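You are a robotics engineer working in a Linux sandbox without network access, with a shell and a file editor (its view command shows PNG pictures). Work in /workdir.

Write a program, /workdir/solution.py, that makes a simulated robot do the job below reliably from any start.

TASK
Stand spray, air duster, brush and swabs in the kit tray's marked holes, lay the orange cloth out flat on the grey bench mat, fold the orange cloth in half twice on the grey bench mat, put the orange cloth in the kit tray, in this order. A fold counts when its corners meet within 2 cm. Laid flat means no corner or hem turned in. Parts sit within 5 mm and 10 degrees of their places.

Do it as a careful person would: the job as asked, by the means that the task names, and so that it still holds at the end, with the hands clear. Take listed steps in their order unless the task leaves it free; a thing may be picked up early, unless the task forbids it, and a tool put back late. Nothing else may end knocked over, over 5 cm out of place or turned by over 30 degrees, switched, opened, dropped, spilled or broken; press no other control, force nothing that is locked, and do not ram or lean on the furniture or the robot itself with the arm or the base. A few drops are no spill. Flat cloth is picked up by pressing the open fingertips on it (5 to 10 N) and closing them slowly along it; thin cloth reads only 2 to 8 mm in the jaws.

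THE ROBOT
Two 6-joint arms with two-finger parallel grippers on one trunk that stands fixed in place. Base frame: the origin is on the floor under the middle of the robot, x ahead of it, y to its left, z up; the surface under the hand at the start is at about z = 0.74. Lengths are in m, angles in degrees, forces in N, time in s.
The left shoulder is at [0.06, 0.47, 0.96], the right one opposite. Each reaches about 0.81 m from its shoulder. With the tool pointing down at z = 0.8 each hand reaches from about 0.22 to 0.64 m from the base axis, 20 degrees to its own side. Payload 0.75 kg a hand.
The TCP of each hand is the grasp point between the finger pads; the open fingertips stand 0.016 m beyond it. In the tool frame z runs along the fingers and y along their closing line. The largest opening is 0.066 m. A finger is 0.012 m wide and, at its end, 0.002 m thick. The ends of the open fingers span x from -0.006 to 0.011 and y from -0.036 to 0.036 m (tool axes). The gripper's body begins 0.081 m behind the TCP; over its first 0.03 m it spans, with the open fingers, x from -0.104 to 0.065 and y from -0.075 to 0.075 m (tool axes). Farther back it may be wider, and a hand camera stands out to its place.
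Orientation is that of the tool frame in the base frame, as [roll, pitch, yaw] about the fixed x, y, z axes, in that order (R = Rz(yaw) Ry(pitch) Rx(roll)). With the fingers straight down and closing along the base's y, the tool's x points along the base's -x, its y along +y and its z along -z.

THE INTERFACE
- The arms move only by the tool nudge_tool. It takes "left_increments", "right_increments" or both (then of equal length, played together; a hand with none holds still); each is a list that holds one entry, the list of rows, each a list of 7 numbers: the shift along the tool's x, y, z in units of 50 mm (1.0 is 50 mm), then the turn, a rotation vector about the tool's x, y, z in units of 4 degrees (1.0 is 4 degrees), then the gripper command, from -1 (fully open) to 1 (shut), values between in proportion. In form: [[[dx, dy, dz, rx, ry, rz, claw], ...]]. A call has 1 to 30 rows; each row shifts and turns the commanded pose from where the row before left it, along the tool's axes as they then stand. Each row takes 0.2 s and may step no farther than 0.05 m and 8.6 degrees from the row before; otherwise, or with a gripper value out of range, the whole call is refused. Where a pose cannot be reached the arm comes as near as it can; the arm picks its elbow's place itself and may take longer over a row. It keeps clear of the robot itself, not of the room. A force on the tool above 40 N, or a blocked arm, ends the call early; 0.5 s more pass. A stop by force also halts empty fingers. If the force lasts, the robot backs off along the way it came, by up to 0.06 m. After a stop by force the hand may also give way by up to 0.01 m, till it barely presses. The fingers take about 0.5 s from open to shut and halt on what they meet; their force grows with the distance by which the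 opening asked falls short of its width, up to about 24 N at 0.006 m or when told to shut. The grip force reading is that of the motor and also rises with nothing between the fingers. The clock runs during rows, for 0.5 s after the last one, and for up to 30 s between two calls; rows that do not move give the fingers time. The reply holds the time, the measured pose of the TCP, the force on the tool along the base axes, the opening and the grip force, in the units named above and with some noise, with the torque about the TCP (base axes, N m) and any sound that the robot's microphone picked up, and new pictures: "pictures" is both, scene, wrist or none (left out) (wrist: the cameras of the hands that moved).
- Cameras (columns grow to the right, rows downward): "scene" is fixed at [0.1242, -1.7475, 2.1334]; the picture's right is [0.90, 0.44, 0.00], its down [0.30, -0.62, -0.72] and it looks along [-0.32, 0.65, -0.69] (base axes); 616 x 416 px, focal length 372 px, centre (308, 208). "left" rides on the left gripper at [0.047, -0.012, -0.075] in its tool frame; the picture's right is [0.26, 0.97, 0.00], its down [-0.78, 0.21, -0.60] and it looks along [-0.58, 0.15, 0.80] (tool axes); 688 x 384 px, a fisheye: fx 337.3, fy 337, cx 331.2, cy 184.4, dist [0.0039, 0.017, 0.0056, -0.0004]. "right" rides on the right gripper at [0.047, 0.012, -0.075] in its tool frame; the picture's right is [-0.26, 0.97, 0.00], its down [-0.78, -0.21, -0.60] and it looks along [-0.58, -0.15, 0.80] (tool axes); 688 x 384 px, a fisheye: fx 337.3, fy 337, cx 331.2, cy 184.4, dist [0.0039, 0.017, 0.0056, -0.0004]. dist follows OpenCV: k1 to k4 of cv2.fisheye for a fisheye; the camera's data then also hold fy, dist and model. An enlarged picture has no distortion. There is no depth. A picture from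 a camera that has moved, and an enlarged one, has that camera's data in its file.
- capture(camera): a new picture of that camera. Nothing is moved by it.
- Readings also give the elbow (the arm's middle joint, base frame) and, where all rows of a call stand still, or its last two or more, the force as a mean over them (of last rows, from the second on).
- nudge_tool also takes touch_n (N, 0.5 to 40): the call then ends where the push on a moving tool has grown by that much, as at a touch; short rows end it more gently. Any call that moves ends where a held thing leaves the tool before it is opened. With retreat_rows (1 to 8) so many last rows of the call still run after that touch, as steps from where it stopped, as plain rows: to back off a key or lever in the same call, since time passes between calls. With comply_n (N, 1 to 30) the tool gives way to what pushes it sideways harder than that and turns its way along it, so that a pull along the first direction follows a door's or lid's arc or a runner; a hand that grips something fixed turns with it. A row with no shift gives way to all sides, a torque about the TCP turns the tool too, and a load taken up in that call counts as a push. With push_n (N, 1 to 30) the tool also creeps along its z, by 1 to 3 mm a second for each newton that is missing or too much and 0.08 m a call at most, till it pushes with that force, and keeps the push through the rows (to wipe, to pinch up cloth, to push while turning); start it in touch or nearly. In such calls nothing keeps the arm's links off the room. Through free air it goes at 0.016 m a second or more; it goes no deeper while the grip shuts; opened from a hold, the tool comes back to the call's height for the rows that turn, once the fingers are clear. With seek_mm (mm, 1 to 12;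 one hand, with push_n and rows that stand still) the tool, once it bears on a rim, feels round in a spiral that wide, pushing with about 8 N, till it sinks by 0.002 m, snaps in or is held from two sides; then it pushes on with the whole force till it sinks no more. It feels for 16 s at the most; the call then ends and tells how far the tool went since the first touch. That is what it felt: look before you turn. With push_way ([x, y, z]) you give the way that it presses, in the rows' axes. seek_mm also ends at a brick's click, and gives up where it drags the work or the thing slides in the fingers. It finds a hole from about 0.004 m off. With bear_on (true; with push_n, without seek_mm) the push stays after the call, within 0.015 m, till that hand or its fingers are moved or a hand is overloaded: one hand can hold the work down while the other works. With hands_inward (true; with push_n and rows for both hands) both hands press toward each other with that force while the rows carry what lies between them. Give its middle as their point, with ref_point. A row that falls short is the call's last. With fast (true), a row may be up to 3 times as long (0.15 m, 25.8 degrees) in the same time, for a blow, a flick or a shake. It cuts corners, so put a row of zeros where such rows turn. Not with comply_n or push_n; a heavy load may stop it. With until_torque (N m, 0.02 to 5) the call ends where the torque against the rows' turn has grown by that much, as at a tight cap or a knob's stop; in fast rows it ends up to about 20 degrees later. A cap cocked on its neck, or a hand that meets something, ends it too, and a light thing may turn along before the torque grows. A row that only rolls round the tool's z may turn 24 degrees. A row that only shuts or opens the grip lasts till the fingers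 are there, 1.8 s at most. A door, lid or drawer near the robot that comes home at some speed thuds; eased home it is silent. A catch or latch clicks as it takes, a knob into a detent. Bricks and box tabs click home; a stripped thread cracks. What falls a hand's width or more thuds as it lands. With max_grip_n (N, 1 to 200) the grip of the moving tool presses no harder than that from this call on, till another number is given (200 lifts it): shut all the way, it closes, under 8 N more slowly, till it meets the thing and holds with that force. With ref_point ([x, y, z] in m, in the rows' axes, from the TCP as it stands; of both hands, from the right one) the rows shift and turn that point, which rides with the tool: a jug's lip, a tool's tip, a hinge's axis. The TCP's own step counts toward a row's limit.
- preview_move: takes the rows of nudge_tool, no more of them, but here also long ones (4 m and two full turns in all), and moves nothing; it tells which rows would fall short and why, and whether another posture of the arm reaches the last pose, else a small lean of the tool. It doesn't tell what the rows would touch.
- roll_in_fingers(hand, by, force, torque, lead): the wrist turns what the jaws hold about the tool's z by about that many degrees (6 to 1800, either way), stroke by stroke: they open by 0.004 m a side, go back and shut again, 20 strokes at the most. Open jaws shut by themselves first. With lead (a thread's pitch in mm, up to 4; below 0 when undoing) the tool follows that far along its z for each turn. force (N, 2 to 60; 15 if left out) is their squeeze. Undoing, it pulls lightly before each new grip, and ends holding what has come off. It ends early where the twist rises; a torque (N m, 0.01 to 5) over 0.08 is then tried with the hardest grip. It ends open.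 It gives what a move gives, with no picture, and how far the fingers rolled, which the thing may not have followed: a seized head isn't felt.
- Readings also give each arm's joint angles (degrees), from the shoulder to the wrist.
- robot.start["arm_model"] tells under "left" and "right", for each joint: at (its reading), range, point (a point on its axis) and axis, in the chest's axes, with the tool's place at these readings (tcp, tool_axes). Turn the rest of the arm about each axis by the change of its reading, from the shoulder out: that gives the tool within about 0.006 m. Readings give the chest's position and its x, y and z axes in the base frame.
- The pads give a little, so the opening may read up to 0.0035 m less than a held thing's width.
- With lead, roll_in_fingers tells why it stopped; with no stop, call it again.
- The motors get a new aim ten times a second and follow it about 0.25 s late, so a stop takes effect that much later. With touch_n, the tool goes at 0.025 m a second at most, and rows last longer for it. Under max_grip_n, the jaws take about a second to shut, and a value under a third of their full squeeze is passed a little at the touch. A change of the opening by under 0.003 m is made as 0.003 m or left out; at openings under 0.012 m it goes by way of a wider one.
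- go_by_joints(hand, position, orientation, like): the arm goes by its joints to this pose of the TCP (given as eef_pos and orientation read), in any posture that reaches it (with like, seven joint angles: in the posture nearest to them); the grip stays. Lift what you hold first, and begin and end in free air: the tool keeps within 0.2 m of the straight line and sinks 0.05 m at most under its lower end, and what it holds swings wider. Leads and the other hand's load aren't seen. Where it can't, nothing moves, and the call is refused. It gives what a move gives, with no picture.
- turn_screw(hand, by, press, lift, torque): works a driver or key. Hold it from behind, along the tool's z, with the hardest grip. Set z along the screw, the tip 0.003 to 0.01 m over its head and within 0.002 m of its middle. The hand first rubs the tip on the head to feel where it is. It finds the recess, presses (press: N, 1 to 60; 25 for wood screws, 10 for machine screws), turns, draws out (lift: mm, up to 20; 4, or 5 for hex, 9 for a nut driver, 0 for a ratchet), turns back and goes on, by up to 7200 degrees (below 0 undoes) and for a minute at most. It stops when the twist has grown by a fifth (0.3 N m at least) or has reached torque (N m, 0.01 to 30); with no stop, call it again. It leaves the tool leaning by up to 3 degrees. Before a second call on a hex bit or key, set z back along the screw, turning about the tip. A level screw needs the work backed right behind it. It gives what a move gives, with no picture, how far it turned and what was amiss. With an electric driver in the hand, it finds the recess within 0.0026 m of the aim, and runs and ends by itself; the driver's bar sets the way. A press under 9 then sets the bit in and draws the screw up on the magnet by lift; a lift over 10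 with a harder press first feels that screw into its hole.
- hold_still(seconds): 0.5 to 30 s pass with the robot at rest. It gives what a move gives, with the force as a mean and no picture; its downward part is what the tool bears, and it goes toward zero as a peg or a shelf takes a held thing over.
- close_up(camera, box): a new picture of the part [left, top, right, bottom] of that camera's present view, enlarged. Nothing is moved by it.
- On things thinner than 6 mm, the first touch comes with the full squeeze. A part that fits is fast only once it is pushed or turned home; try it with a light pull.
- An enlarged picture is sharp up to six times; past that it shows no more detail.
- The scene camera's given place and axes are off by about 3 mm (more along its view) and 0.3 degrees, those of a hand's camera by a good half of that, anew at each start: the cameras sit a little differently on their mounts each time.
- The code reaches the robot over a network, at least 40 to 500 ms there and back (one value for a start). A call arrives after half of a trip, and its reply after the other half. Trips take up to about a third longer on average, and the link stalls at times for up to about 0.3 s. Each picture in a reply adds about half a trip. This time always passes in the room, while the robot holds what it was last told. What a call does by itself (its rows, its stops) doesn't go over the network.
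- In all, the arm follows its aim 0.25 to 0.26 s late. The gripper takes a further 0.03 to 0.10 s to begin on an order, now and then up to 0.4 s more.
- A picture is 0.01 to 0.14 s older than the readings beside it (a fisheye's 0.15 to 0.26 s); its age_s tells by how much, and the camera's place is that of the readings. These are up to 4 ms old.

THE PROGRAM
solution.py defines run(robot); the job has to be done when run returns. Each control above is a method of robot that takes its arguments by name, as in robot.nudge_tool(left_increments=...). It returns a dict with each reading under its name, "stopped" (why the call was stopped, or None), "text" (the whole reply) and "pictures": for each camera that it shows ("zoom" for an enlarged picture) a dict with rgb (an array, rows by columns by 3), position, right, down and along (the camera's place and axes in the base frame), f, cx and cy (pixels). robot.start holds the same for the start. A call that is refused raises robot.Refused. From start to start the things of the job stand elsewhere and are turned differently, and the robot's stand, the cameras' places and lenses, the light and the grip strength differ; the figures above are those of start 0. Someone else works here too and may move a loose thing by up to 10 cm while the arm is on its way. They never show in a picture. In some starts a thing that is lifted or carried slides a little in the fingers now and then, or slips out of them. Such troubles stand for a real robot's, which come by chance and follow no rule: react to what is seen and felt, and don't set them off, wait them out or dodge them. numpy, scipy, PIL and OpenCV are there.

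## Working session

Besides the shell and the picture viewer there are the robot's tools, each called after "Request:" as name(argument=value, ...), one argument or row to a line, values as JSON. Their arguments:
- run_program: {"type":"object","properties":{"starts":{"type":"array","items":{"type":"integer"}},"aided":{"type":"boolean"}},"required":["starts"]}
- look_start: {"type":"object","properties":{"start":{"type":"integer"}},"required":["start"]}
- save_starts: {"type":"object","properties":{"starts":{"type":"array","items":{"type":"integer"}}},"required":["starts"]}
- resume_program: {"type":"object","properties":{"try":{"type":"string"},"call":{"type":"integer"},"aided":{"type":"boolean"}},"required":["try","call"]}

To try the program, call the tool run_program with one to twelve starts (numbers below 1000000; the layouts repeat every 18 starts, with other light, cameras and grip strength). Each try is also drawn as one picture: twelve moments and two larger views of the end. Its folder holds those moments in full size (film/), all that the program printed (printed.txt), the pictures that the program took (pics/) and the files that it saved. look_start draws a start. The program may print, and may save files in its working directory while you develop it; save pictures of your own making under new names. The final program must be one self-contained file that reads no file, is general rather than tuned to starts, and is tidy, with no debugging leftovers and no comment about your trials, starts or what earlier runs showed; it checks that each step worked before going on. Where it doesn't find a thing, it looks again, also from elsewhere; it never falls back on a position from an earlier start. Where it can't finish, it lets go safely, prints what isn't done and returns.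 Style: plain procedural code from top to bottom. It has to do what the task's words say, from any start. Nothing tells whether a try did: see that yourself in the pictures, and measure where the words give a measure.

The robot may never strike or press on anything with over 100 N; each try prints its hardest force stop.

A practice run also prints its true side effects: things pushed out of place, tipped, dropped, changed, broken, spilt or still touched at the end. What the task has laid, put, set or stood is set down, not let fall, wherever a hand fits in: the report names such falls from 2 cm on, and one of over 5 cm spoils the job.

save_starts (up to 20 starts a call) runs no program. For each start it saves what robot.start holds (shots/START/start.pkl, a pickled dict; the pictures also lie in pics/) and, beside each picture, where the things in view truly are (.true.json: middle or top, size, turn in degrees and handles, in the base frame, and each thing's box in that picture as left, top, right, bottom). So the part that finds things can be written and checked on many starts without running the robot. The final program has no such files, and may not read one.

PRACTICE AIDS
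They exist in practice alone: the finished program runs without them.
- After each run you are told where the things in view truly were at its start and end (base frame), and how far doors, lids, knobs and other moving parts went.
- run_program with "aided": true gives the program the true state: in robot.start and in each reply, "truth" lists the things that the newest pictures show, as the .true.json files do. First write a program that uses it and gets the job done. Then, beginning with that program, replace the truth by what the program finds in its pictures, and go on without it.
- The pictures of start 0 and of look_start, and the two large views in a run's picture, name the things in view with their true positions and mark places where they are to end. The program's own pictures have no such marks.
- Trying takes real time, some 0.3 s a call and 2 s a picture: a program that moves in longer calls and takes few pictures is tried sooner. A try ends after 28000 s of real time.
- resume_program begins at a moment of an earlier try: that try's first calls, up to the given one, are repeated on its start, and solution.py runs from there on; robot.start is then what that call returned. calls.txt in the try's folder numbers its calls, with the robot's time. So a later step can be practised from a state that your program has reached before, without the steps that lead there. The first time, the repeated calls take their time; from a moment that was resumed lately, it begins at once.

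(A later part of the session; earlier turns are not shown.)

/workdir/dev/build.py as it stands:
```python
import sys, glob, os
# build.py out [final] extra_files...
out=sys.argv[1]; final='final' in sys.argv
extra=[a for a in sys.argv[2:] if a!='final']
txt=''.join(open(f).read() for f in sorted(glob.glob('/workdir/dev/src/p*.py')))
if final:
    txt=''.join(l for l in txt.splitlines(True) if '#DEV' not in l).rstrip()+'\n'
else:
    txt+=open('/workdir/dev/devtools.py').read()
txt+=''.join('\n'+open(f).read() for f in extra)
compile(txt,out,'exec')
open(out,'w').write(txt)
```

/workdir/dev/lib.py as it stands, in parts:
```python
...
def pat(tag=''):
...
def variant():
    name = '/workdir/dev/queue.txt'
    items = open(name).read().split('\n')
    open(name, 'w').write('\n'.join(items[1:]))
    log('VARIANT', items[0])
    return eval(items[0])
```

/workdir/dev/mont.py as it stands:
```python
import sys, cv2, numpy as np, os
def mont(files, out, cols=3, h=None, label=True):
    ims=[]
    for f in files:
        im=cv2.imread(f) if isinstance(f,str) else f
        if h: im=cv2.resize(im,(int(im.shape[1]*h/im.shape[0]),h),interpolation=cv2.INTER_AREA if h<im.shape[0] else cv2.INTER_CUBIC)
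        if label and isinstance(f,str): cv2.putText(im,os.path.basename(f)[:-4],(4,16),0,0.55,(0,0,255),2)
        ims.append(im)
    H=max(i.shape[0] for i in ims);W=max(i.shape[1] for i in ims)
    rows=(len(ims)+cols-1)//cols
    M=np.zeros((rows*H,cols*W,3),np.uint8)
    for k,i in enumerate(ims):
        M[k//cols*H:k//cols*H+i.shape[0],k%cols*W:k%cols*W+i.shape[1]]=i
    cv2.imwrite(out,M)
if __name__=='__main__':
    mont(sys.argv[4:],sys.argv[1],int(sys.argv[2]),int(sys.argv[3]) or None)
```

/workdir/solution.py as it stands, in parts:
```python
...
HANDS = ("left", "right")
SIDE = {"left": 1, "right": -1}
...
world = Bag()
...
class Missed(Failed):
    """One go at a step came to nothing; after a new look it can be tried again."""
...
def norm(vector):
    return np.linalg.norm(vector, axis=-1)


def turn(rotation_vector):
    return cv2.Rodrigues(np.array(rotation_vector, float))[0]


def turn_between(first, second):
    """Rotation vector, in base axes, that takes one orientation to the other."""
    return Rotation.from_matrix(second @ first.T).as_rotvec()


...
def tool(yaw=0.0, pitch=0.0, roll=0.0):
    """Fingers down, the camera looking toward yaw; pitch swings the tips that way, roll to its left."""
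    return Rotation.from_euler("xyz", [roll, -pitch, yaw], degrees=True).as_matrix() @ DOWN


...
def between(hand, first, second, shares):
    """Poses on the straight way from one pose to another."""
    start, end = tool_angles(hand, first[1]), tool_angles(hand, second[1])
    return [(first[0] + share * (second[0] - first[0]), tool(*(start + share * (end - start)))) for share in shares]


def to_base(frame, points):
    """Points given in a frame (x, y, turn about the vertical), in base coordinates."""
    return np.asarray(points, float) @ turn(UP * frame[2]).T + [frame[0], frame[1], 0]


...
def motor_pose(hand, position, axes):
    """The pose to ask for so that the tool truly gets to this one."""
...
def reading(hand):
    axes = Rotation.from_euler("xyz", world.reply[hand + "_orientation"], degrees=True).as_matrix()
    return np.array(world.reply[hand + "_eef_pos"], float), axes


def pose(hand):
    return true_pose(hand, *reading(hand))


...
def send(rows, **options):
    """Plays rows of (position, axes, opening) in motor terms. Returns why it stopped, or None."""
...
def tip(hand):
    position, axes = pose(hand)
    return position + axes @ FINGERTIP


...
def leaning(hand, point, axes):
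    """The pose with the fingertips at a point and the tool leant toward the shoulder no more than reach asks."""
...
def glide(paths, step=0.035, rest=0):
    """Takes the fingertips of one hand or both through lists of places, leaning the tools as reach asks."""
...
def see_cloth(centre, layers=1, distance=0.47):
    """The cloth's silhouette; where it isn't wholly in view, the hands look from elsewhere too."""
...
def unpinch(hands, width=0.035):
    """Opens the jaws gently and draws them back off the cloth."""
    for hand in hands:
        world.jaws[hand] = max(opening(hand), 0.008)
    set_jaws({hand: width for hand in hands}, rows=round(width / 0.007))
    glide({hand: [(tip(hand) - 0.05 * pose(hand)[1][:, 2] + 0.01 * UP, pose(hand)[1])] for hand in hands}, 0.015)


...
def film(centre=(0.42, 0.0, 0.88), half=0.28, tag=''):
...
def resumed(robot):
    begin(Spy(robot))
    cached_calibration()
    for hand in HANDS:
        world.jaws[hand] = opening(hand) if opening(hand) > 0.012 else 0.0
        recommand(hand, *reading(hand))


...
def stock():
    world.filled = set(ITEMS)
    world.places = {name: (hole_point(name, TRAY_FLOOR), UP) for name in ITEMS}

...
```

```bash
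cd /workdir && cat > dev/e31.py <<'EOF'
def run(robot):
    resumed(robot)
    stock()
    v = variant()
    holds = {"left": tool(-90, 10), "right": tool(-90, -20)}
    half = 0.069
    there = (0.48, 0.04, 0.0)
    pat('hang')
    for x, z, pl, pr in v['way']:
        glide({hand: [(to_base(there, (x, SIDE[hand] * half, z)), turn((0, -np.radians(pitch), 0)) @ holds[hand])] for hand, pitch in zip(HANDS, (pl, pr))}, 0.025)
        pat('way %.3f %.3f' % (x, z))
    film((0.42, 0.04, 0.78), 0.15, 'laid')
    if v.get('right_first'):
        unpinch(['right'])
        pat('right off')
        for d in v['right_first']:
            glide({'left': [(tip('left') - [d, 0, 0], pose('left')[1])]}, 0.02)
            pat('left drag')
        unpinch(['left'])
    else:
        unpinch(HANDS)
    pat('released')
    shape = see_cloth((0.42, 0.04), 3, 0.34)
    pat('seen')
EOF
cat > dev/queue.txt <<'EOF'
dict(way=[(0.11, 0.915, 20, 18), (0.075, 0.88, 20, 15), (-0.03, 0.79, 35, 15), (-0.07, 0.765, 40, 15), (-0.095, 0.755, 40, 15), (-0.12, 0.754, 40, 15), (-0.15, 0.754, 40, 12)])
EOF
python3 dev/build.py solution.py dev/e31.py
```

```text
(no output)
```

Request:
resume_program(
  try="057_start4",
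  call=344,
  aided=true,
)

```text
start 4: the program crashed; ended at 492 s after 15 calls; force stops 0; side effects: none; picture: runs/060_start4/film.png
truly, at the start (base frame, m): screen spray bottle middle [0.259, 0.098, 0.795], turned 136.0 degrees; air duster can middle [0.602, 0.207, 0.802], turned -110.0 degrees; keyboard brush middle [0.29, 0.163, 0.788], turned -58.0 degrees; swab tube middle [0.378, 0.142, 0.783], turned -144.0 degrees; orange cloth middle [0.449, -0.031, 0.759], its own corners [[0.348, 0.009, 0.767], [0.433, -0.053, 0.743], [0.527, -0.183, 0.748], [0.535, 0.1, 0.745]], 38% lying open; grey bench mat top [0.484, -0.048, 0.74], turned -90.0 degrees; kit tray top [0.315, -0.29, 0.744], turned -90.0 degrees; kit tray middle [0.355, -0.29, 0.757], turned -90.0 degrees
truly, at the end (base frame, m): screen spray bottle middle [0.473, -0.211, 0.799], turned 98.0 degrees; air duster can middle [0.471, -0.267, 0.806], turned -105.0 degrees; keyboard brush middle [0.471, -0.323, 0.792], turned -67.0 degrees; swab tube middle [0.471, -0.371, 0.787], turned -132.0 degrees; orange cloth middle [0.4, 0.041, 0.751], its own corners [[0.468, 0.109, 0.743], [0.471, 0.122, 0.743], [0.473, 0.123, 0.752], [0.469, 0.121, 0.758]], 27% lying open; grey bench mat top [0.484, -0.048, 0.74], turned -90.0 degrees; kit tray top [0.315, -0.29, 0.744], turned -90.0 degrees; kit tray middle [0.355, -0.29, 0.757], turned -90.0 degrees
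Traceback (most recent call last):
  File "solution.py", line 2341, in run
    unpinch(HANDS)
    ~~~~~~~^^^^^^^
  File "solution.py", line 1712, in unpinch
    glide({hand: [(tip(hand) - 0.05 * pose(hand)[1][:, 2] + 0.01 * UP, pose(hand)[1])] for hand in hands}, 0.015)
    ~~~~~^^^^^^^^^^^^^^^^^^^^^^^^^^^^^^^^^^^^^^^^^^^^^^^^^^^^^^^^^^^^^^^^^^^^^^^^^^^^^^^^^^^^^^^^^^^^^^^^^^^^^^^^
  File "solution.py", line 1596, in glide
    raise Missed(stopped)
<run_path>.Missed: out of reach
```

```bash
cd /workdir; cut -c1-250 runs/060_start4/log.txt; ls runs/060_start4/looks
```

```text
[2 480] VARIANT dict(way=[(0.11, 0.915, 20, 18), (0.075, 0.88, 20, 15), (-0.03, 0.79, 35, 15), (-0.07, 0.765, 40, 15), (-0.095, 0.755, 40, 15), (-0.12, 0.754, 40, 15), (-0.15, 0.754, 40, 12)])
[2 480] PAT hang K [554, 116, 764] x [-18, -14, 12, 19] y [-1, -2, -1, 3] z [27, 21, 18, 32] SPREAD 36 0.1 0.923 tips [[554, 104, 903], [555, -28, 899]]
[3 480] PAT way 0.110 0.915 K [595, 114, 765] x [-19, -14, 14, 18] y [-2, -1, 0, 3] z [26, 20, 20, 34] SPREAD 37 0.11 0.923 tips [[582, 106, 904], [581, -27, 902]]
[4 482] PAT way 0.075 0.880 K [591, 99, 744] x [-19, -3, 11, 12] y [-6, 2, 1, 3] z [3, 3, 3, 8] SPREAD 32 0.12 0.892 tips [[549, 107, 857], [553, -25, 874]]
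[5 484] PAT way -0.030 0.790 K [579, 105, 746] x [-17, 1, 9, 8] y [-9, 1, 3, 4] z [3, 3, 6, 12] SPREAD 28 0.25 0.794 tips [[443, 108, 776], [443, -28, 770]]
[6 485] PAT way -0.070 0.765 K [550, 109, 747] x [-13, 2, 7, 5] y [-11, 2, 4, 4] z [3, 3, 8, 15] SPREAD 24 0.27 0.78 tips [[408, 106, 764], [413, -31, 755]]
[7 486] PAT way -0.095 0.755 K [527, 115, 748] x [-9, 2, 5, 2] y [-11, 3, 5, 4] z [3, 3, 10, 16] SPREAD 21 0.26 0.772 tips [[383, 105, 754], [396, -32, 753]]
[8 487] PAT way -0.120 0.754 K [503, 117, 749] x [-3, 1, 2, 0] y [-11, 3, 5, 4] z [3, 3, 11, 18] SPREAD 16 0.26 0.771 tips [[358, 107, 747], [372, -30, 753]]
[9 488] PAT way -0.150 0.754 K [474, 118, 748] x [-3, 1, 2, 0] y [-11, 2, 5, 3] z [3, 3, 11, 17] SPREAD 16 0.26 0.771 tips [[329, 108, 746], [342, -29, 754]]
[10 488] laid cloth [[0.471, 0.107, 0.743], [0.475, 0.12, 0.743], [0.476, 0.122, 0.751], [0.474, 0.121, 0.757]] 0.26 0.771
[12 490] TEXT left hand out of reach, approached as far as the arm can: row 3 (row 3: the arm would meet the robot's body; short by 0.007 m and 0.0 degrees)
0010_scene.pkl
```

```bash
cd /workdir
cat > dev/e31.py <<'EOF'
def steer(paths, step=0.025):
    last = {hand: (tip(hand), pose(hand)[1]) for hand in paths}
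    for goals in zip(*paths.values()):
        goals = dict(zip(paths, goals))
        count = 1 + int(max(max(norm(point - last[hand][0]) / step, norm(turn_between(last[hand][1], axes)) / 0.12) for hand, (point, axes) in goals.items()))
        for share in np.arange(1, count + 1) / count:
            rows = {}
            for hand, goal in goals.items():
                wanted, now = motor_pose(hand, *leaning(hand, *between(hand, last[hand], goal, [share])[0])), reading(hand)
                position, axes = world.command[hand]
                rows[hand] = [(position + part * (wanted[0] - now[0]), turn(part * turn_between(now[1], wanted[1])) @ axes, world.jaws[hand]) for part in (0.5, 1)]
            stopped = send(rows)
            if stopped and "left the tool" not in stopped:
                raise Missed(stopped)
            pat('steer')
        last = goals


def run(robot):
    resumed(robot)
    stock()
    v = variant()
    holds = {"left": tool(-90, 10), "right": tool(-90, -20)}
    half = v.get('half', 0.069)
    there = (0.0, 0.04, 0.0)
    pat('hang')
    steer({hand: [(to_base(there, (x - lead * (hand == 'left'), SIDE[hand] * half, z)), turn((0, -np.radians(pitch[index]), 0)) @ holds[hand]) for x, z, lead, *pitch in v['way']] for index, hand in enumerate(HANDS)})
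    unpinch(HANDS)
    pat('released')
    shape = see_cloth((0.44, 0.04), 3, 0.34)
    pat('seen')
EOF
cat > dev/queue.txt <<'EOF'
dict(way=[(0.59, 0.91, 0, 20, 18), (0.59, 0.90, 0, 20, 18), (0.435, 0.758, 0, 30, 15), (0.37, 0.751, 0, 30, 15)])
dict(way=[(0.59, 0.91, 0, 20, 18), (0.59, 0.90, 0, 20, 18), (0.435, 0.758, 0, 15, 15), (0.37, 0.751, 0.008, 15, 15)])
EOF
python3 dev/build.py solution.py dev/e31.py
```

```text
(no output)
```

Request:
resume_program(
  try="057_start4",
  call=344,
  aided=true,
)

```text
start 4: the program ran to its end; ended at 509 s after 23 calls; force stops 0; side effects: none; picture: runs/061_start4/film.png
truly, at the start (base frame, m): screen spray bottle middle [0.259, 0.098, 0.795], turned 136.0 degrees; air duster can middle [0.602, 0.207, 0.802], turned -110.0 degrees; keyboard brush middle [0.29, 0.163, 0.788], turned -58.0 degrees; swab tube middle [0.378, 0.142, 0.783], turned -144.0 degrees; orange cloth middle [0.449, -0.031, 0.759], its own corners [[0.348, 0.009, 0.767], [0.433, -0.053, 0.743], [0.527, -0.183, 0.748], [0.535, 0.1, 0.745]], 38% lying open; grey bench mat top [0.484, -0.048, 0.74], turned -90.0 degrees; kit tray top [0.315, -0.29, 0.744], turned -90.0 degrees; kit tray middle [0.355, -0.29, 0.757], turned -90.0 degrees
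truly, at the end (base frame, m): screen spray bottle middle [0.473, -0.211, 0.799], turned 98.0 degrees; air duster can middle [0.471, -0.267, 0.806], turned -105.0 degrees; keyboard brush middle [0.471, -0.323, 0.792], turned -67.0 degrees; swab tube middle [0.471, -0.371, 0.787], turned -132.0 degrees; orange cloth middle [0.435, 0.039, 0.754], its own corners [[0.498, 0.103, 0.743], [0.511, 0.114, 0.743], [0.513, 0.115, 0.748], [0.51, 0.115, 0.755]], 26% lying open; grey bench mat top [0.484, -0.048, 0.74], turned -90.0 degrees; kit tray top [0.315, -0.29, 0.744], turned -90.0 degrees; kit tray middle [0.355, -0.29, 0.757], turned -90.0 degrees
```

Request:
resume_program(
  try="057_start4",
  call=344,
  aided=true,
)

```text
start 4: the program ran to its end; ended at 504 s after 23 calls; force stops 0; side effects: none; picture: runs/062_start4/film.png
truly, at the start (base frame, m): screen spray bottle middle [0.259, 0.098, 0.795], turned 136.0 degrees; air duster can middle [0.602, 0.207, 0.802], turned -110.0 degrees; keyboard brush middle [0.29, 0.163, 0.788], turned -58.0 degrees; swab tube middle [0.378, 0.142, 0.783], turned -144.0 degrees; orange cloth middle [0.449, -0.031, 0.759], its own corners [[0.348, 0.009, 0.767], [0.433, -0.053, 0.743], [0.527, -0.183, 0.748], [0.535, 0.1, 0.745]], 38% lying open; grey bench mat top [0.484, -0.048, 0.74], turned -90.0 degrees; kit tray top [0.315, -0.29, 0.744], turned -90.0 degrees; kit tray middle [0.355, -0.29, 0.757], turned -90.0 degrees
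truly, at the end (base frame, m): screen spray bottle middle [0.473, -0.211, 0.799], turned 98.0 degrees; air duster can middle [0.471, -0.267, 0.806], turned -105.0 degrees; keyboard brush middle [0.471, -0.323, 0.792], turned -67.0 degrees; swab tube middle [0.471, -0.371, 0.787], turned -132.0 degrees; orange cloth middle [0.431, 0.041, 0.754], its own corners [[0.487, 0.107, 0.743], [0.503, 0.119, 0.743], [0.506, 0.12, 0.748], [0.505, 0.121, 0.754]], 26% lying open; grey bench mat top [0.484, -0.048, 0.74], turned -90.0 degrees; kit tray top [0.315, -0.29, 0.744], turned -90.0 degrees; kit tray middle [0.355, -0.29, 0.757], turned -90.0 degrees
```

```bash
cd /workdir; cut -c1-200 runs/061_start4/log.txt runs/062_start4/log.txt
```

```text
[2 480] VARIANT dict(way=[(0.59, 0.91, 0, 20, 18), (0.59, 0.90, 0, 20, 18), (0.435, 0.758, 0, 30, 15), (0.37, 0.751, 0, 30, 15)])
[2 480] PAT hang K [556, 117, 766] x [-18, -14, 14, 19] y [-1, -2, -1, 4] z [28, 22, 19, 33] SPREAD 37 0.1 0.924 tips [[556, 104, 904], [556, -28, 899]]
[3 480] PAT steer K [573, 114, 764] x [-19, -15, 14, 19] y [-2, -2, 0, 4] z [25, 20, 18, 32] SPREAD 38 0.11 0.922 tips [[568, 105, 902], [568, -27, 901]]
[4 482] PAT steer K [588, 113, 770] x [-19, -15, 14, 20] y [-2, -2, 0, 4] z [32, 26, 24, 38] SPREAD 38 0.11 0.928 tips [[588, 107, 908], [588, -25, 909]]
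[5 483] PAT steer K [594, 116, 766] x [-18, -14, 13, 20] y [-2, -2, 0, 4] z [28, 21, 20, 34] SPREAD 38 0.11 0.924 tips [[591, 107, 904], [590, -27, 901]]
[6 484] PAT steer K [594, 97, 744] x [-19, -11, 14, 17] y [-7, 4, 2, 1] z [3, 2, 3, 8] SPREAD 37 0.12 0.903 tips [[570, 106, 868], [571, -27, 885]]
[7 485] PAT steer K [598, 98, 745] x [-21, -15, 10, 27] y [-6, 3, 1, 2] z [3, 3, 3, 10] SPREAD 48 0.15 0.886 tips [[553, 107, 867], [553, -28, 854]]
[8 486] PAT steer K [595, 99, 744] x [-20, -13, 14, 19] y [-7, 1, 1, 4] z [3, 2, 3, 9] SPREAD 40 0.15 0.875 tips [[538, 109, 856], [538, -28, 852]]
[9 487] PAT steer K [593, 100, 746] x [-20, -11, 14, 16] y [-8, 0, 2, 5] z [3, 2, 5, 12] SPREAD 38 0.17 0.858 tips [[520, 109, 838], [518, -28, 839]]
[10 488] PAT steer K [592, 101, 746] x [-19, -10, 13, 15] y [-8, 0, 3, 6] z [3, 2, 5, 13] SPREAD 36 0.19 0.842 tips [[504, 109, 824], [504, -29, 822]]
[11 489] PAT steer K [591, 101, 746] x [-19, -9, 13, 15] y [-8, 0, 3, 5] z [3, 2, 6, 13] SPREAD 36 0.21 0.827 tips [[487, 108, 808], [486, -30, 808]]
[12 490] PAT steer K [591, 101, 746] x [-18, -8, 13, 14] y [-8, -1, 3, 5] z [3, 2, 6, 14] SPREAD 34 0.24 0.81 tips [[469, 109, 791], [469, -29, 791]]
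[13 491] PAT steer K [586, 103, 745] x [-17, -2, 10, 10] y [-8, 1, 3, 4] z [3, 3, 4, 11] SPREAD 29 0.25 0.795 tips [[452, 110, 777], [453, -29, 775]]
[14 492] PAT steer K [578, 103, 746] x [-16, 2, 8, 7] y [-8, 2, 3, 4] z [3, 3, 6, 13] SPREAD 26 0.25 0.787 tips [[440, 109, 769], [440, -30, 763]]
[15 493] PAT steer K [556, 105, 747] x [-13, 3, 6, 5] y [-8, 2, 3, 4] z [3, 3, 8, 14] SPREAD 21 0.26 0.775 tips [[414, 109, 756], [417, -31, 756]]
[16 494] PAT steer K [534, 106, 747] x [-11, 3, 5, 4] y [-9, 2, 3, 3] z [3, 3, 8, 15] SPREAD 19 0.26 0.773 tips [[392, 110, 748], [393, -30, 756]]
[17 495] PAT steer K [512, 109, 747] x [-11, 3, 5, 4] y [-9, 2, 3, 3] z [3, 3, 8, 15] SPREAD 19 0.26 0.772 tips [[369, 110, 750], [373, -30, 755]]
[19 504] PAT released K [511, 109, 747] x [-10, 3, 5, 2] y [-9, 2, 3, 3] z [3, 3, 8, 15] SPREAD 19 0.26 0.773 tips [[351, 134, 791], [358, -58, 789]]
[22 509] SEEN cover 0.26 mid [440, 34] sides [158, 151, 151, 155] diag [216, 219] bends [67, 63, 67, 61] dent 4 bulge 7 turn 1 
[22 509]   TRUE 0.26 top 0.773 sides [17, 2, 3, 17] diag [19, 1] [[501, 100, 743], [514, 111, 743], [516, 112, 748], [513, 112, 755]] SPREAD 19
[22 509] PAT seen K [511, 109, 747] x [-10, 3, 5, 2] y [-9, 2, 3, 3] z [3, 3, 8, 15] SPREAD 19 0.26 0.773 tips [[409, 134, 964], [415, -56, 973]]
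[2 480] VARIANT dict(way=[(0.59, 0.91, 0, 20, 18), (0.59, 0.90, 0, 20, 18), (0.435, 0.758, 0, 15, 15), (0.37, 0.751, 0.008, 15, 15)])
[2 480] PAT hang K [554, 115, 764] x [-18, -14, 13, 19] y [0, -2, -1, 3] z [26, 20, 17, 31] SPREAD 37 0.1 0.922 tips [[555, 104, 903], [556, -28, 899]]
[3 480] PAT steer K [573, 115, 763] x [-19, -15, 13, 20] y [-2, -2, 0, 4] z [25, 19, 17, 32] SPREAD 38 0.11 0.922 tips [[568, 105, 902], [568, -26, 900]]
[4 482] PAT steer K [592, 113, 770] x [-19, -15, 14, 20] y [-2, -2, 0, 3] z [32, 26, 25, 39] SPREAD 38 0.1 0.929 tips [[588, 106, 909], [588, -26, 909]]
[5 483] PAT steer K [592, 116, 764] x [-19, -15, 14, 20] y [-1, -1, 0, 2] z [26, 20, 18, 32] SPREAD 38 0.1 0.922 tips [[592, 107, 902], [591, -27, 899]]
[6 484] PAT steer K [591, 97, 744] x [-20, -10, 13, 16] y [-8, 3, 3, 1] z [3, 2, 3, 8] SPREAD 37 0.12 0.905 tips [[570, 106, 870], [570, -27, 887]]
[7 485] PAT steer K [596, 99, 745] x [-23, -15, 9, 29] y [-7, 2, 2, 3] z [3, 3, 3, 12] SPREAD 52 0.15 0.886 tips [[553, 107, 868], [552, -28, 853]]
[8 486] PAT steer K [594, 100, 745] x [-20, -12, 12, 21] y [-8, 1, 1, 6] z [3, 2, 3, 11] SPREAD 43 0.15 0.875 tips [[538, 109, 856], [539, -27, 854]]
[9 487] PAT steer K [592, 101, 746] x [-20, -10, 14, 17] y [-8, 0, 2, 6] z [3, 2, 5, 12] SPREAD 39 0.17 0.858 tips [[520, 108, 838], [519, -29, 839]]
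[10 488] PAT steer K [590, 101, 746] x [-19, -9, 13, 15] y [-8, 0, 2, 6] z [3, 2, 6, 13] SPREAD 37 0.19 0.842 tips [[503, 109, 823], [503, -28, 823]]
[11 489] PAT steer K [589, 101, 746] x [-19, -8, 13, 14] y [-9, -1, 3, 6] z [3, 2, 7, 14] SPREAD 36 0.21 0.828 tips [[488, 108, 808], [486, -30, 807]]
[12 490] PAT steer K [589, 101, 747] x [-19, -8, 13, 14] y [-9, -1, 3, 6] z [3, 2, 7, 15] SPREAD 35 0.23 0.81 tips [[468, 110, 790], [469, -29, 791]]
[13 491] PAT steer K [584, 103, 745] x [-18, -2, 10, 10] y [-8, 1, 2, 5] z [3, 3, 4, 11] SPREAD 30 0.25 0.794 tips [[452, 110, 774], [453, -30, 775]]
[14 492] PAT steer K [577, 104, 746] x [-17, 2, 8, 8] y [-9, 2, 2, 4] z [3, 3, 7, 13] SPREAD 27 0.26 0.785 tips [[439, 110, 765], [439, -30, 762]]
[15 493] PAT steer K [553, 108, 747] x [-15, 4, 6, 6] y [-9, 2, 2, 4] z [3, 3, 8, 14] SPREAD 24 0.26 0.775 tips [[412, 110, 754], [417, -30, 757]]
[16 494] PAT steer K [529, 110, 747] x [-15, 4, 6, 6] y [-10, 2, 3, 4] z [3, 3, 8, 14] SPREAD 24 0.25 0.775 tips [[388, 110, 754], [394, -31, 756]]
[17 495] PAT steer K [504, 114, 747] x [-13, 3, 5, 5] y [-10, 2, 3, 4] z [3, 3, 8, 14] SPREAD 22 0.26 0.773 tips [[364, 110, 753], [374, -30, 754]]
[19 499] PAT released K [504, 114, 747] x [-13, 3, 6, 5] y [-10, 2, 3, 4] z [3, 3, 8, 14] SPREAD 23 0.26 0.773 tips [[352, 132, 795], [359, -60, 789]]
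[22 504] SEEN cover 0.26 mid [437, 37] sides [157, 150, 153, 155] diag [217, 217] bends [65, 59, 66, 50] dent 3 bulge 8 turn 5 
[22 504]   TRUE 0.26 top 0.773 sides [20, 3, 1, 23] diag [23, 3] [[490, 104, 743], [506, 116, 743], [509, 117, 748], [508, 118, 754]] SPREAD 23
[22 504] PAT seen K [504, 114, 747] x [-13, 3, 6, 5] y [-10, 2, 3, 4] z [3, 3, 8, 14] SPREAD 23 0.26 0.773 tips [[409, 136, 965], [416, -56, 974]]
```

```bash
cd /workdir && cat > dev/queue.txt <<'EOF'
dict(way=[(0.61, 0.93, 0, 20, 18), (0.585, 0.925, 0, 20, 18), (0.575, 0.895, 0, 20, 18), (0.43, 0.758, 0, 40, 15), (0.405, 0.748, 0, 40, 15), (0.385, 0.747, 0, 40, 15), (0.365, 0.747, 0.012, 40, 15)])
dict(way=[(0.61, 0.93, 0, 20, 18), (0.585, 0.925, 0, 20, 18), (0.575, 0.895, 0, 20, 18), (0.43, 0.758, 0, 25, 15), (0.405, 0.747, 0, 25, 15), (0.39, 0.746, 0.007, 25, 15), (0.375, 0.746, 0.014, 25, 15), (0.365, 0.746, 0.022, 25, 15)])
EOF
python3 dev/build.py solution.py dev/e31.py
```

```text
(no output)
```

Request:
resume_program(
  try="057_start4",
  call=344,
  aided=true,
)

```text
start 4: the program ran to its end; ended at 511 s after 28 calls; force stops 0; side effects: none; picture: runs/063_start4/film.png
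truly, at the start (base frame, m): screen spray bottle middle [0.259, 0.098, 0.795], turned 136.0 degrees; air duster can middle [0.602, 0.207, 0.802], turned -110.0 degrees; keyboard brush middle [0.29, 0.163, 0.788], turned -58.0 degrees; swab tube middle [0.378, 0.142, 0.783], turned -144.0 degrees; orange cloth middle [0.449, -0.031, 0.759], its own corners [[0.348, 0.009, 0.767], [0.433, -0.053, 0.743], [0.527, -0.183, 0.748], [0.535, 0.1, 0.745]], 38% lying open; grey bench mat top [0.484, -0.048, 0.74], turned -90.0 degrees; kit tray top [0.315, -0.29, 0.744], turned -90.0 degrees; kit tray middle [0.355, -0.29, 0.757], turned -90.0 degrees
truly, at the end (base frame, m): screen spray bottle middle [0.473, -0.211, 0.799], turned 98.0 degrees; air duster can middle [0.471, -0.267, 0.806], turned -105.0 degrees; keyboard brush middle [0.471, -0.323, 0.792], turned -67.0 degrees; swab tube middle [0.471, -0.371, 0.787], turned -132.0 degrees; orange cloth middle [0.427, 0.044, 0.753], its own corners [[0.48, 0.122, 0.743], [0.495, 0.128, 0.743], [0.496, 0.126, 0.749], [0.5, 0.119, 0.754]], 27% lying open; grey bench mat top [0.484, -0.048, 0.74], turned -90.0 degrees; kit tray top [0.315, -0.29, 0.744], turned -90.0 degrees; kit tray middle [0.355, -0.29, 0.757], turned -90.0 degrees
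```

Request:
resume_program(
  try="057_start4",
  call=344,
  aided=true,
)

```text
start 4: the program ran to its end; ended at 516 s after 28 calls; force stops 0; side effects: none; picture: runs/064_start4/film.png
truly, at the start (base frame, m): screen spray bottle middle [0.259, 0.098, 0.795], turned 136.0 degrees; air duster can middle [0.602, 0.207, 0.802], turned -110.0 degrees; keyboard brush middle [0.29, 0.163, 0.788], turned -58.0 degrees; swab tube middle [0.378, 0.142, 0.783], turned -144.0 degrees; orange cloth middle [0.449, -0.031, 0.759], its own corners [[0.348, 0.009, 0.767], [0.433, -0.053, 0.743], [0.527, -0.183, 0.748], [0.535, 0.1, 0.745]], 38% lying open; grey bench mat top [0.484, -0.048, 0.74], turned -90.0 degrees; kit tray top [0.315, -0.29, 0.744], turned -90.0 degrees; kit tray middle [0.355, -0.29, 0.757], turned -90.0 degrees
truly, at the end (base frame, m): screen spray bottle middle [0.473, -0.211, 0.799], turned 98.0 degrees; air duster can middle [0.471, -0.267, 0.806], turned -105.0 degrees; keyboard brush middle [0.471, -0.323, 0.792], turned -67.0 degrees; swab tube middle [0.471, -0.371, 0.787], turned -132.0 degrees; orange cloth middle [0.421, 0.049, 0.753], its own corners [[0.47, 0.124, 0.743], [0.483, 0.133, 0.743], [0.484, 0.133, 0.749], [0.484, 0.135, 0.754]], 27% lying open; grey bench mat top [0.484, -0.048, 0.74], turned -90.0 degrees; kit tray top [0.315, -0.29, 0.744], turned -90.0 degrees; kit tray middle [0.355, -0.29, 0.757], turned -90.0 degrees
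```

```bash
cd /workdir; cut -c1-200 runs/063_start4/log.txt runs/064_start4/log.txt
```

```text
[2 480] VARIANT dict(way=[(0.61, 0.93, 0, 20, 18), (0.585, 0.925, 0, 20, 18), (0.575, 0.895, 0, 20, 18), (0.43, 0.758, 0, 40, 15), (0.405, 0.748, 0, 40, 15), (0.385, 0.747, 0, 40, 15), (0.365, 0.747, 
[2 480] PAT hang K [554, 115, 764] x [-18, -14, 13, 19] y [0, -2, -1, 3] z [26, 20, 17, 31] SPREAD 37 0.1 0.922 tips [[555, 104, 903], [556, -28, 899]]
[3 480] PAT steer K [579, 113, 768] x [-18, -14, 13, 18] y [-2, -2, 0, 3] z [30, 24, 23, 37] SPREAD 36 0.11 0.927 tips [[570, 105, 908], [571, -26, 907]]
[4 482] PAT steer K [593, 110, 778] x [-18, -15, 14, 20] y [-2, -2, 1, 3] z [40, 34, 33, 47] SPREAD 38 0.11 0.938 tips [[589, 105, 918], [590, -26, 919]]
[5 483] PAT steer K [611, 134, 796] x [-21, -18, 16, 23] y [1, -1, -1, 1] z [59, 52, 50, 64] SPREAD 44 0.11 0.95 tips [[608, 104, 931], [606, -27, 907]]
[6 484] PAT steer K [592, 114, 791] x [-19, -15, 14, 21] y [-3, -1, 1, 2] z [52, 48, 45, 58] SPREAD 40 0.11 0.948 tips [[599, 107, 929], [597, -27, 926]]
[7 485] PAT steer K [583, 92, 774] x [-16, -16, 13, 20] y [-7, 0, 4, 3] z [35, 31, 30, 42] SPREAD 37 0.11 0.948 tips [[584, 107, 912], [586, -27, 929]]
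[8 486] PAT steer K [576, 101, 770] x [-17, -15, 12, 19] y [-6, -1, 4, 2] z [31, 27, 26, 37] SPREAD 36 0.1 0.937 tips [[578, 107, 910], [578, -28, 918]]
[9 487] PAT steer K [572, 95, 758] x [-15, -15, 12, 19] y [-6, 0, 4, 2] z [18, 14, 13, 25] SPREAD 35 0.11 0.93 tips [[573, 108, 896], [574, -27, 912]]
[10 488] PAT steer K [567, 110, 744] x [-24, -9, 15, 19] y [-4, -1, 1, 5] z [3, 3, 3, 7] SPREAD 43 0.11 0.896 tips [[556, 108, 878], [556, -28, 877]]
[11 489] PAT steer K [567, 110, 743] x [-25, -10, 14, 20] y [-3, -2, 0, 4] z [3, 3, 4, 3] SPREAD 45 0.17 0.88 tips [[537, 107, 862], [536, -30, 847]]
[12 490] PAT steer K [566, 110, 745] x [-26, -9, 14, 21] y [-3, -2, 0, 4] z [3, 2, 13, 3] SPREAD 47 0.17 0.865 tips [[520, 109, 846], [519, -29, 843]]
[13 491] PAT steer K [565, 111, 746] x [-27, -8, 12, 22] y [-3, -2, 1, 4] z [3, 2, 14, 3] SPREAD 49 0.19 0.848 tips [[503, 110, 829], [502, -29, 827]]
[14 492] PAT steer K [565, 111, 746] x [-27, -8, 12, 23] y [-3, -2, 2, 4] z [3, 2, 14, 3] SPREAD 49 0.21 0.831 tips [[486, 109, 813], [486, -30, 810]]
[15 493] PAT steer K [566, 110, 745] x [-27, -8, 10, 26] y [-2, -1, 3, 1] z [3, 2, 13, 3] SPREAD 53 0.23 0.816 tips [[468, 110, 798], [468, -30, 795]]
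[16 494] PAT steer K [564, 107, 745] x [-26, -7, 9, 23] y [1, 2, 3, -5] z [3, 2, 12, 4] SPREAD 49 0.25 0.802 tips [[450, 108, 783], [450, -33, 777]]
[17 495] PAT steer K [562, 106, 747] x [-25, -5, 11, 19] y [2, 2, 1, -6] z [3, 2, 12, 10] SPREAD 44 0.27 0.78 tips [[432, 111, 759], [432, -30, 762]]
[18 496] PAT steer K [558, 107, 746] x [-21, -1, 8, 14] y [2, 2, 2, -6] z [3, 2, 10, 11] SPREAD 35 0.27 0.776 tips [[419, 111, 753], [422, -31, 755]]
[19 497] PAT steer K [552, 110, 746] x [-16, 3, 4, 9] y [-1, 4, 2, -5] z [3, 3, 9, 11] SPREAD 25 0.26 0.774 tips [[407, 110, 749], [413, -31, 753]]
[20 498] PAT steer K [535, 110, 747] x [-13, 3, 3, 8] y [0, 4, 2, -6] z [3, 3, 10, 11] SPREAD 21 0.26 0.773 tips [[390, 112, 745], [392, -29, 752]]
[21 499] PAT steer K [515, 115, 747] x [-14, 2, 3, 8] y [-1, 4, 2, -5] z [3, 3, 10, 12] SPREAD 22 0.27 0.773 tips [[371, 111, 746], [381, -30, 751]]
[22 500] PAT steer K [497, 121, 747] x [-13, 2, 3, 9] y [-2, 4, 2, -5] z [3, 3, 10, 12] SPREAD 22 0.26 0.772 tips [[353, 111, 746], [371, -30, 751]]
[24 504] PAT released K [496, 121, 747] x [-13, 2, 3, 7] y [-2, 4, 2, -5] z [3, 3, 9, 14] SPREAD 20 0.27 0.773 tips [[324, 124, 790], [346, -52, 785]]
[27 511] SEEN cover 0.26 mid [431, 40] sides [160, 153, 149, 153] diag [212, 223] bends [66, 69, 46, 59] dent 3 bulge 7 turn 6 
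[27 511]   TRUE 0.27 top 0.773 sides [16, 2, 8, 20] diag [16, 10] [[483, 119, 743], [498, 125, 743], [499, 123, 749], [503, 116, 754]] SPREAD 20
[27 511] PAT seen K [496, 121, 747] x [-13, 2, 3, 7] y [-2, 4, 2, -5] z [3, 3, 9, 14] SPREAD 20 0.27 0.773 tips [[413, 132, 968], [415, -56, 973]]
[2 480] VARIANT dict(way=[(0.61, 0.93, 0, 20, 18), (0.585, 0.925, 0, 20, 18), (0.575, 0.895, 0, 20, 18), (0.43, 0.758, 0, 25, 15), (0.405, 0.747, 0, 25, 15), (0.39, 0.746, 0.007, 25, 15), (0.375, 0.74
[2 480] PAT hang K [556, 117, 765] x [-17, -14, 12, 18] y [-1, -2, -1, 3] z [28, 21, 19, 33] SPREAD 35 0.1 0.923 tips [[555, 104, 904], [556, -28, 899]]
[3 480] PAT steer K [579, 113, 768] x [-18, -14, 14, 19] y [-1, -2, 0, 3] z [30, 24, 23, 37] SPREAD 37 0.11 0.927 tips [[569, 105, 908], [571, -26, 907]]
[4 482] PAT steer K [593, 114, 781] x [-19, -15, 14, 20] y [-2, -2, 0, 3] z [43, 37, 35, 49] SPREAD 38 0.11 0.939 tips [[590, 105, 920], [590, -27, 917]]
[5 483] PAT steer K [615, 125, 788] x [-20, -16, 16, 21] y [-1, -1, 0, 2] z [50, 44, 43, 57] SPREAD 41 0.11 0.945 tips [[608, 106, 926], [609, -26, 914]]
[6 484] PAT steer K [605, 119, 793] x [-20, -16, 15, 21] y [-2, -1, 1, 3] z [54, 49, 48, 62] SPREAD 41 0.11 0.95 tips [[599, 106, 931], [597, -27, 924]]
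[7 485] PAT steer K [571, 97, 775] x [-17, -15, 12, 20] y [-5, -1, 3, 3] z [36, 32, 30, 41] SPREAD 38 0.11 0.945 tips [[584, 107, 913], [585, -27, 926]]
[8 486] PAT steer K [578, 103, 771] x [-17, -15, 12, 19] y [-5, -1, 3, 2] z [32, 27, 26, 38] SPREAD 36 0.11 0.936 tips [[578, 107, 910], [578, -28, 917]]
[9 487] PAT steer K [575, 96, 758] x [-17, -16, 13, 20] y [-6, -1, 4, 3] z [18, 14, 14, 25] SPREAD 37 0.11 0.929 tips [[573, 108, 897], [574, -27, 911]]
[10 488] PAT steer K [569, 108, 744] x [-26, -10, 13, 22] y [-3, -3, 1, 6] z [3, 3, 3, 8] SPREAD 48 0.11 0.899 tips [[556, 109, 878], [556, -27, 880]]
[11 489] PAT steer K [570, 109, 745] x [-29, -11, 12, 28] y [-1, -4, 0, 5] z [3, 3, 3, 11] SPREAD 57 0.16 0.879 tips [[537, 107, 861], [536, -30, 845]]
[12 490] PAT steer K [569, 108, 752] x [-30, -10, 17, 22] y [-1, -4, -2, 6] z [3, 3, 17, 24] SPREAD 51 0.16 0.865 tips [[520, 109, 847], [519, -29, 843]]
[13 491] PAT steer K [566, 109, 752] x [-28, -7, 16, 19] y [-1, -5, -1, 6] z [3, 2, 18, 24] SPREAD 47 0.18 0.848 tips [[501, 110, 828], [501, -29, 828]]
[14 492] PAT steer K [566, 110, 751] x [-28, -6, 16, 19] y [-1, -5, 0, 7] z [3, 2, 17, 22] SPREAD 47 0.2 0.831 tips [[486, 110, 812], [485, -30, 811]]
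[15 493] PAT steer K [565, 110, 750] x [-28, -6, 15, 18] y [-1, -5, -1, 7] z [3, 2, 16, 20] SPREAD 46 0.22 0.814 tips [[467, 110, 795], [467, -30, 795]]
[16 494] PAT steer K [564, 109, 750] x [-26, -5, 14, 17] y [0, -4, 0, 4] z [3, 2, 14, 21] SPREAD 43 0.24 0.798 tips [[449, 109, 780], [450, -31, 778]]
[17 496] PAT steer K [561, 108, 750] x [-24, -2, 12, 14] y [1, -3, -1, 3] z [3, 2, 14, 21] SPREAD 38 0.26 0.785 tips [[433, 109, 767], [431, -31, 761]]
[18 497] PAT steer K [557, 108, 746] x [-21, 2, 9, 10] y [1, -3, -1, 2] z [3, 3, 7, 12] SPREAD 31 0.27 0.773 tips [[418, 110, 754], [423, -30, 755]]
[19 498] PAT steer K [550, 110, 747] x [-16, 3, 6, 6] y [-2, -1, 0, 4] z [3, 3, 8, 13] SPREAD 22 0.26 0.773 tips [[409, 109, 747], [415, -31, 753]]
[20 499] PAT steer K [530, 114, 748] x [-12, 3, 4, 6] y [-4, 1, 1, 3] z [5, 3, 9, 16] SPREAD 19 0.26 0.772 tips [[390, 111, 746], [396, -29, 752]]
[21 500] PAT steer K [504, 122, 747] x [-11, 3, 4, 5] y [-7, 1, 1, 4] z [3, 3, 9, 14] SPREAD 18 0.26 0.771 tips [[364, 111, 746], [380, -28, 751]]
[22 502] PAT steer K [483, 128, 747] x [-10, 3, 3, 4] y [-7, 2, 2, 4] z [3, 3, 9, 14] SPREAD 17 0.26 0.771 tips [[344, 110, 746], [369, -28, 751]]
[24 510] PAT released K [484, 128, 747] x [-10, 3, 4, 4] y [-7, 2, 2, 4] z [3, 3, 9, 14] SPREAD 17 0.27 0.771 tips [[322, 127, 793], [349, -54, 784]]
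[27 515] SEEN cover 0.26 mid [425, 44] sides [160, 148, 153, 154] diag [214, 221] bends [70, 78, 67, 42] dent 5 bulge 9 turn 11 
[27 515]   TRUE 0.27 top 0.771 sides [16, 1, 2, 18] diag [17, 2] [[473, 121, 743], [486, 130, 743], [487, 130, 749], [487, 132, 754]] SPREAD 18
[27 515] PAT seen K [484, 128, 747] x [-10, 3, 4, 4] y [-7, 2, 2, 4] z [3, 3, 9, 14] SPREAD 17 0.27 0.771 tips [[410, 134, 972], [415, -57, 973]]
```

```bash
cd /workdir && ls runs/060_start4/film runs/064_start4/looks; python3 dev/looks.py 3 600 061_start4 0-99:left >/dev/null; cp pics/m.png pics/a.png; python3 dev/looks.py 3 600 063_start4 0-99:left >/dev/null; cp pics/m.png pics/b.png; python3 dev/looks.py 3 600 064_start4 0-99:left > /dev/null; cp pics/m.png pics/c.png; cat dev/looks.py; python3 dev/mont.py pics/m.png 3 600 pics/a.png pics/b.png pics/c.png
```

```text
runs/060_start4/film:
00_475s.png
01_475s.png
02_475s.png
03_478s.png
04_478s.png
05_478s.png
06_478s.png
07_478s.png
08_478s.png
09_492s.png
10_492s.png
11_492s.png

runs/064_start4/looks:
0026_left.pkl
0027_right.pkl
# looks.py run cols size calls...   montage of saved looks
import sys, glob, pickle, cv2, numpy as np
cols,size=int(sys.argv[1]),int(sys.argv[2]); ims=[]; run=None
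for a in sys.argv[3:]:
    if 'start' in a: run=a; continue
    fs=sorted(glob.glob('/workdir/runs/%s/looks/*.pkl'%run))
    if '-' in a:
        lo,hi=a.split(':')[0].split('-'); cam=a.split(':')[1] if ':' in a else ''
        fs=[f for f in fs if int(lo)<=int(f.split('/')[-1][:4])<=int(hi) and cam in f.split('/')[-1]]
    else: fs=[f for f in fs if int(f.split('/')[-1][:4])==int(a)]
    for f in fs:
        d=pickle.load(open(f,'rb')); im=cv2.imdecode(d['png'],1)
        if im.shape[1]>im.shape[0]:
            c=(im.shape[1]-im.shape[0])//2; im=im[:,c:c+im.shape[0]]
        im=cv2.resize(im,(size,size),interpolation=cv2.INTER_AREA)
        cv2.putText(im,'%s %s %s'%(run.split('start')[1],f.split('/')[-1][:6],d.get('tag','')),(4,16),0,0.5,(0,255,255),1,cv2.LINE_AA); ims.append(im)
ims+=[np.zeros_like(ims[0])]*(-len(ims)%cols)
cv2.imwrite('/workdir/pics/m.png',np.vstack([np.hstack(ims[i:i+cols]) for i in range(0,len(ims),cols)]))
```

View /workdir/runs/060_start4/film.png

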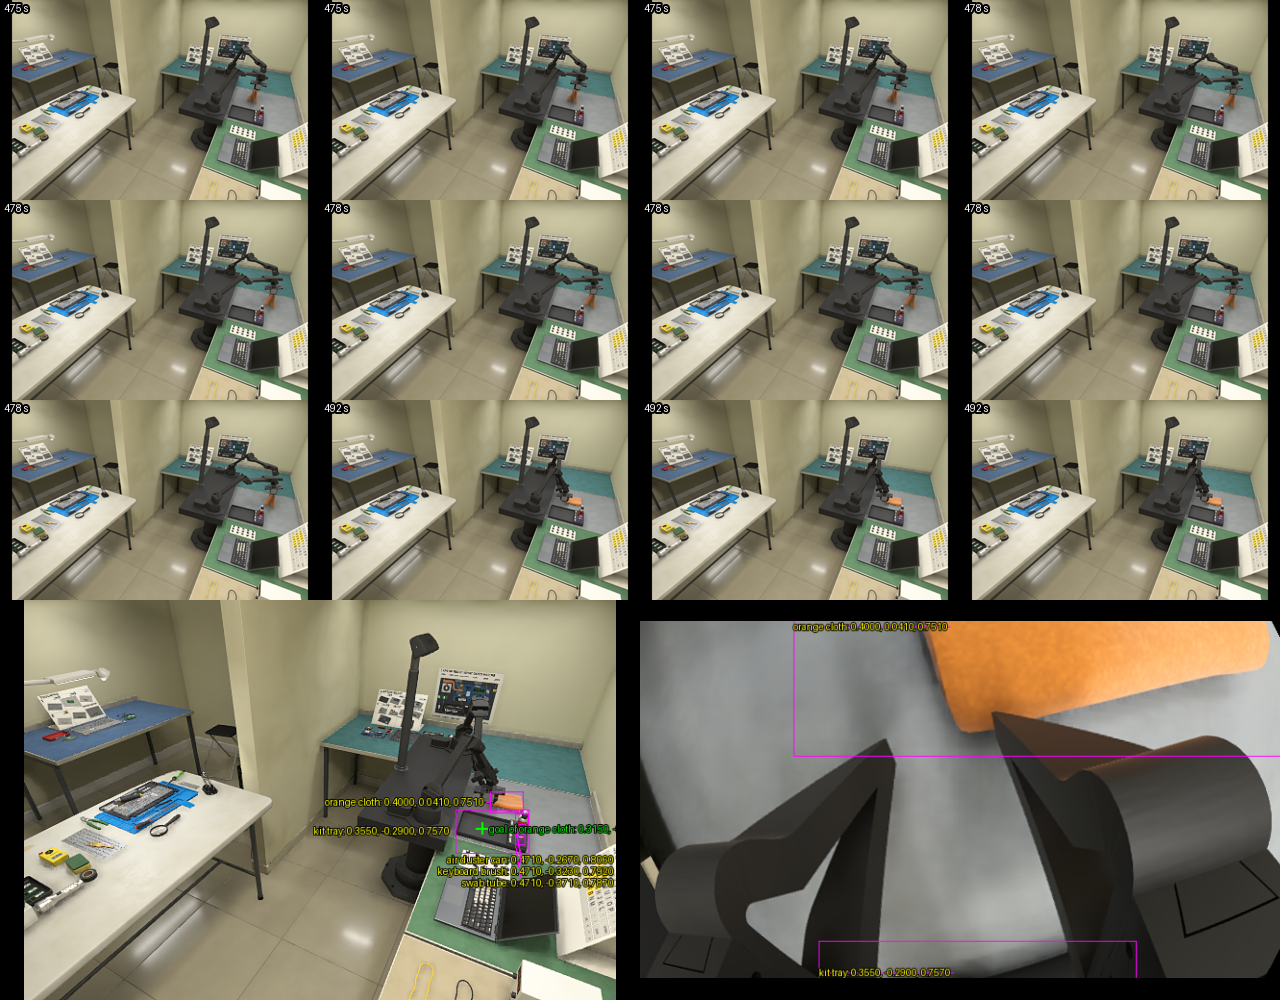

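```bash
cd /workdir && python3 dev/looks.py 3 560 061_start4 0-99 063_start4 0-99 064_start4 0-99
```

```text
(no output)
```

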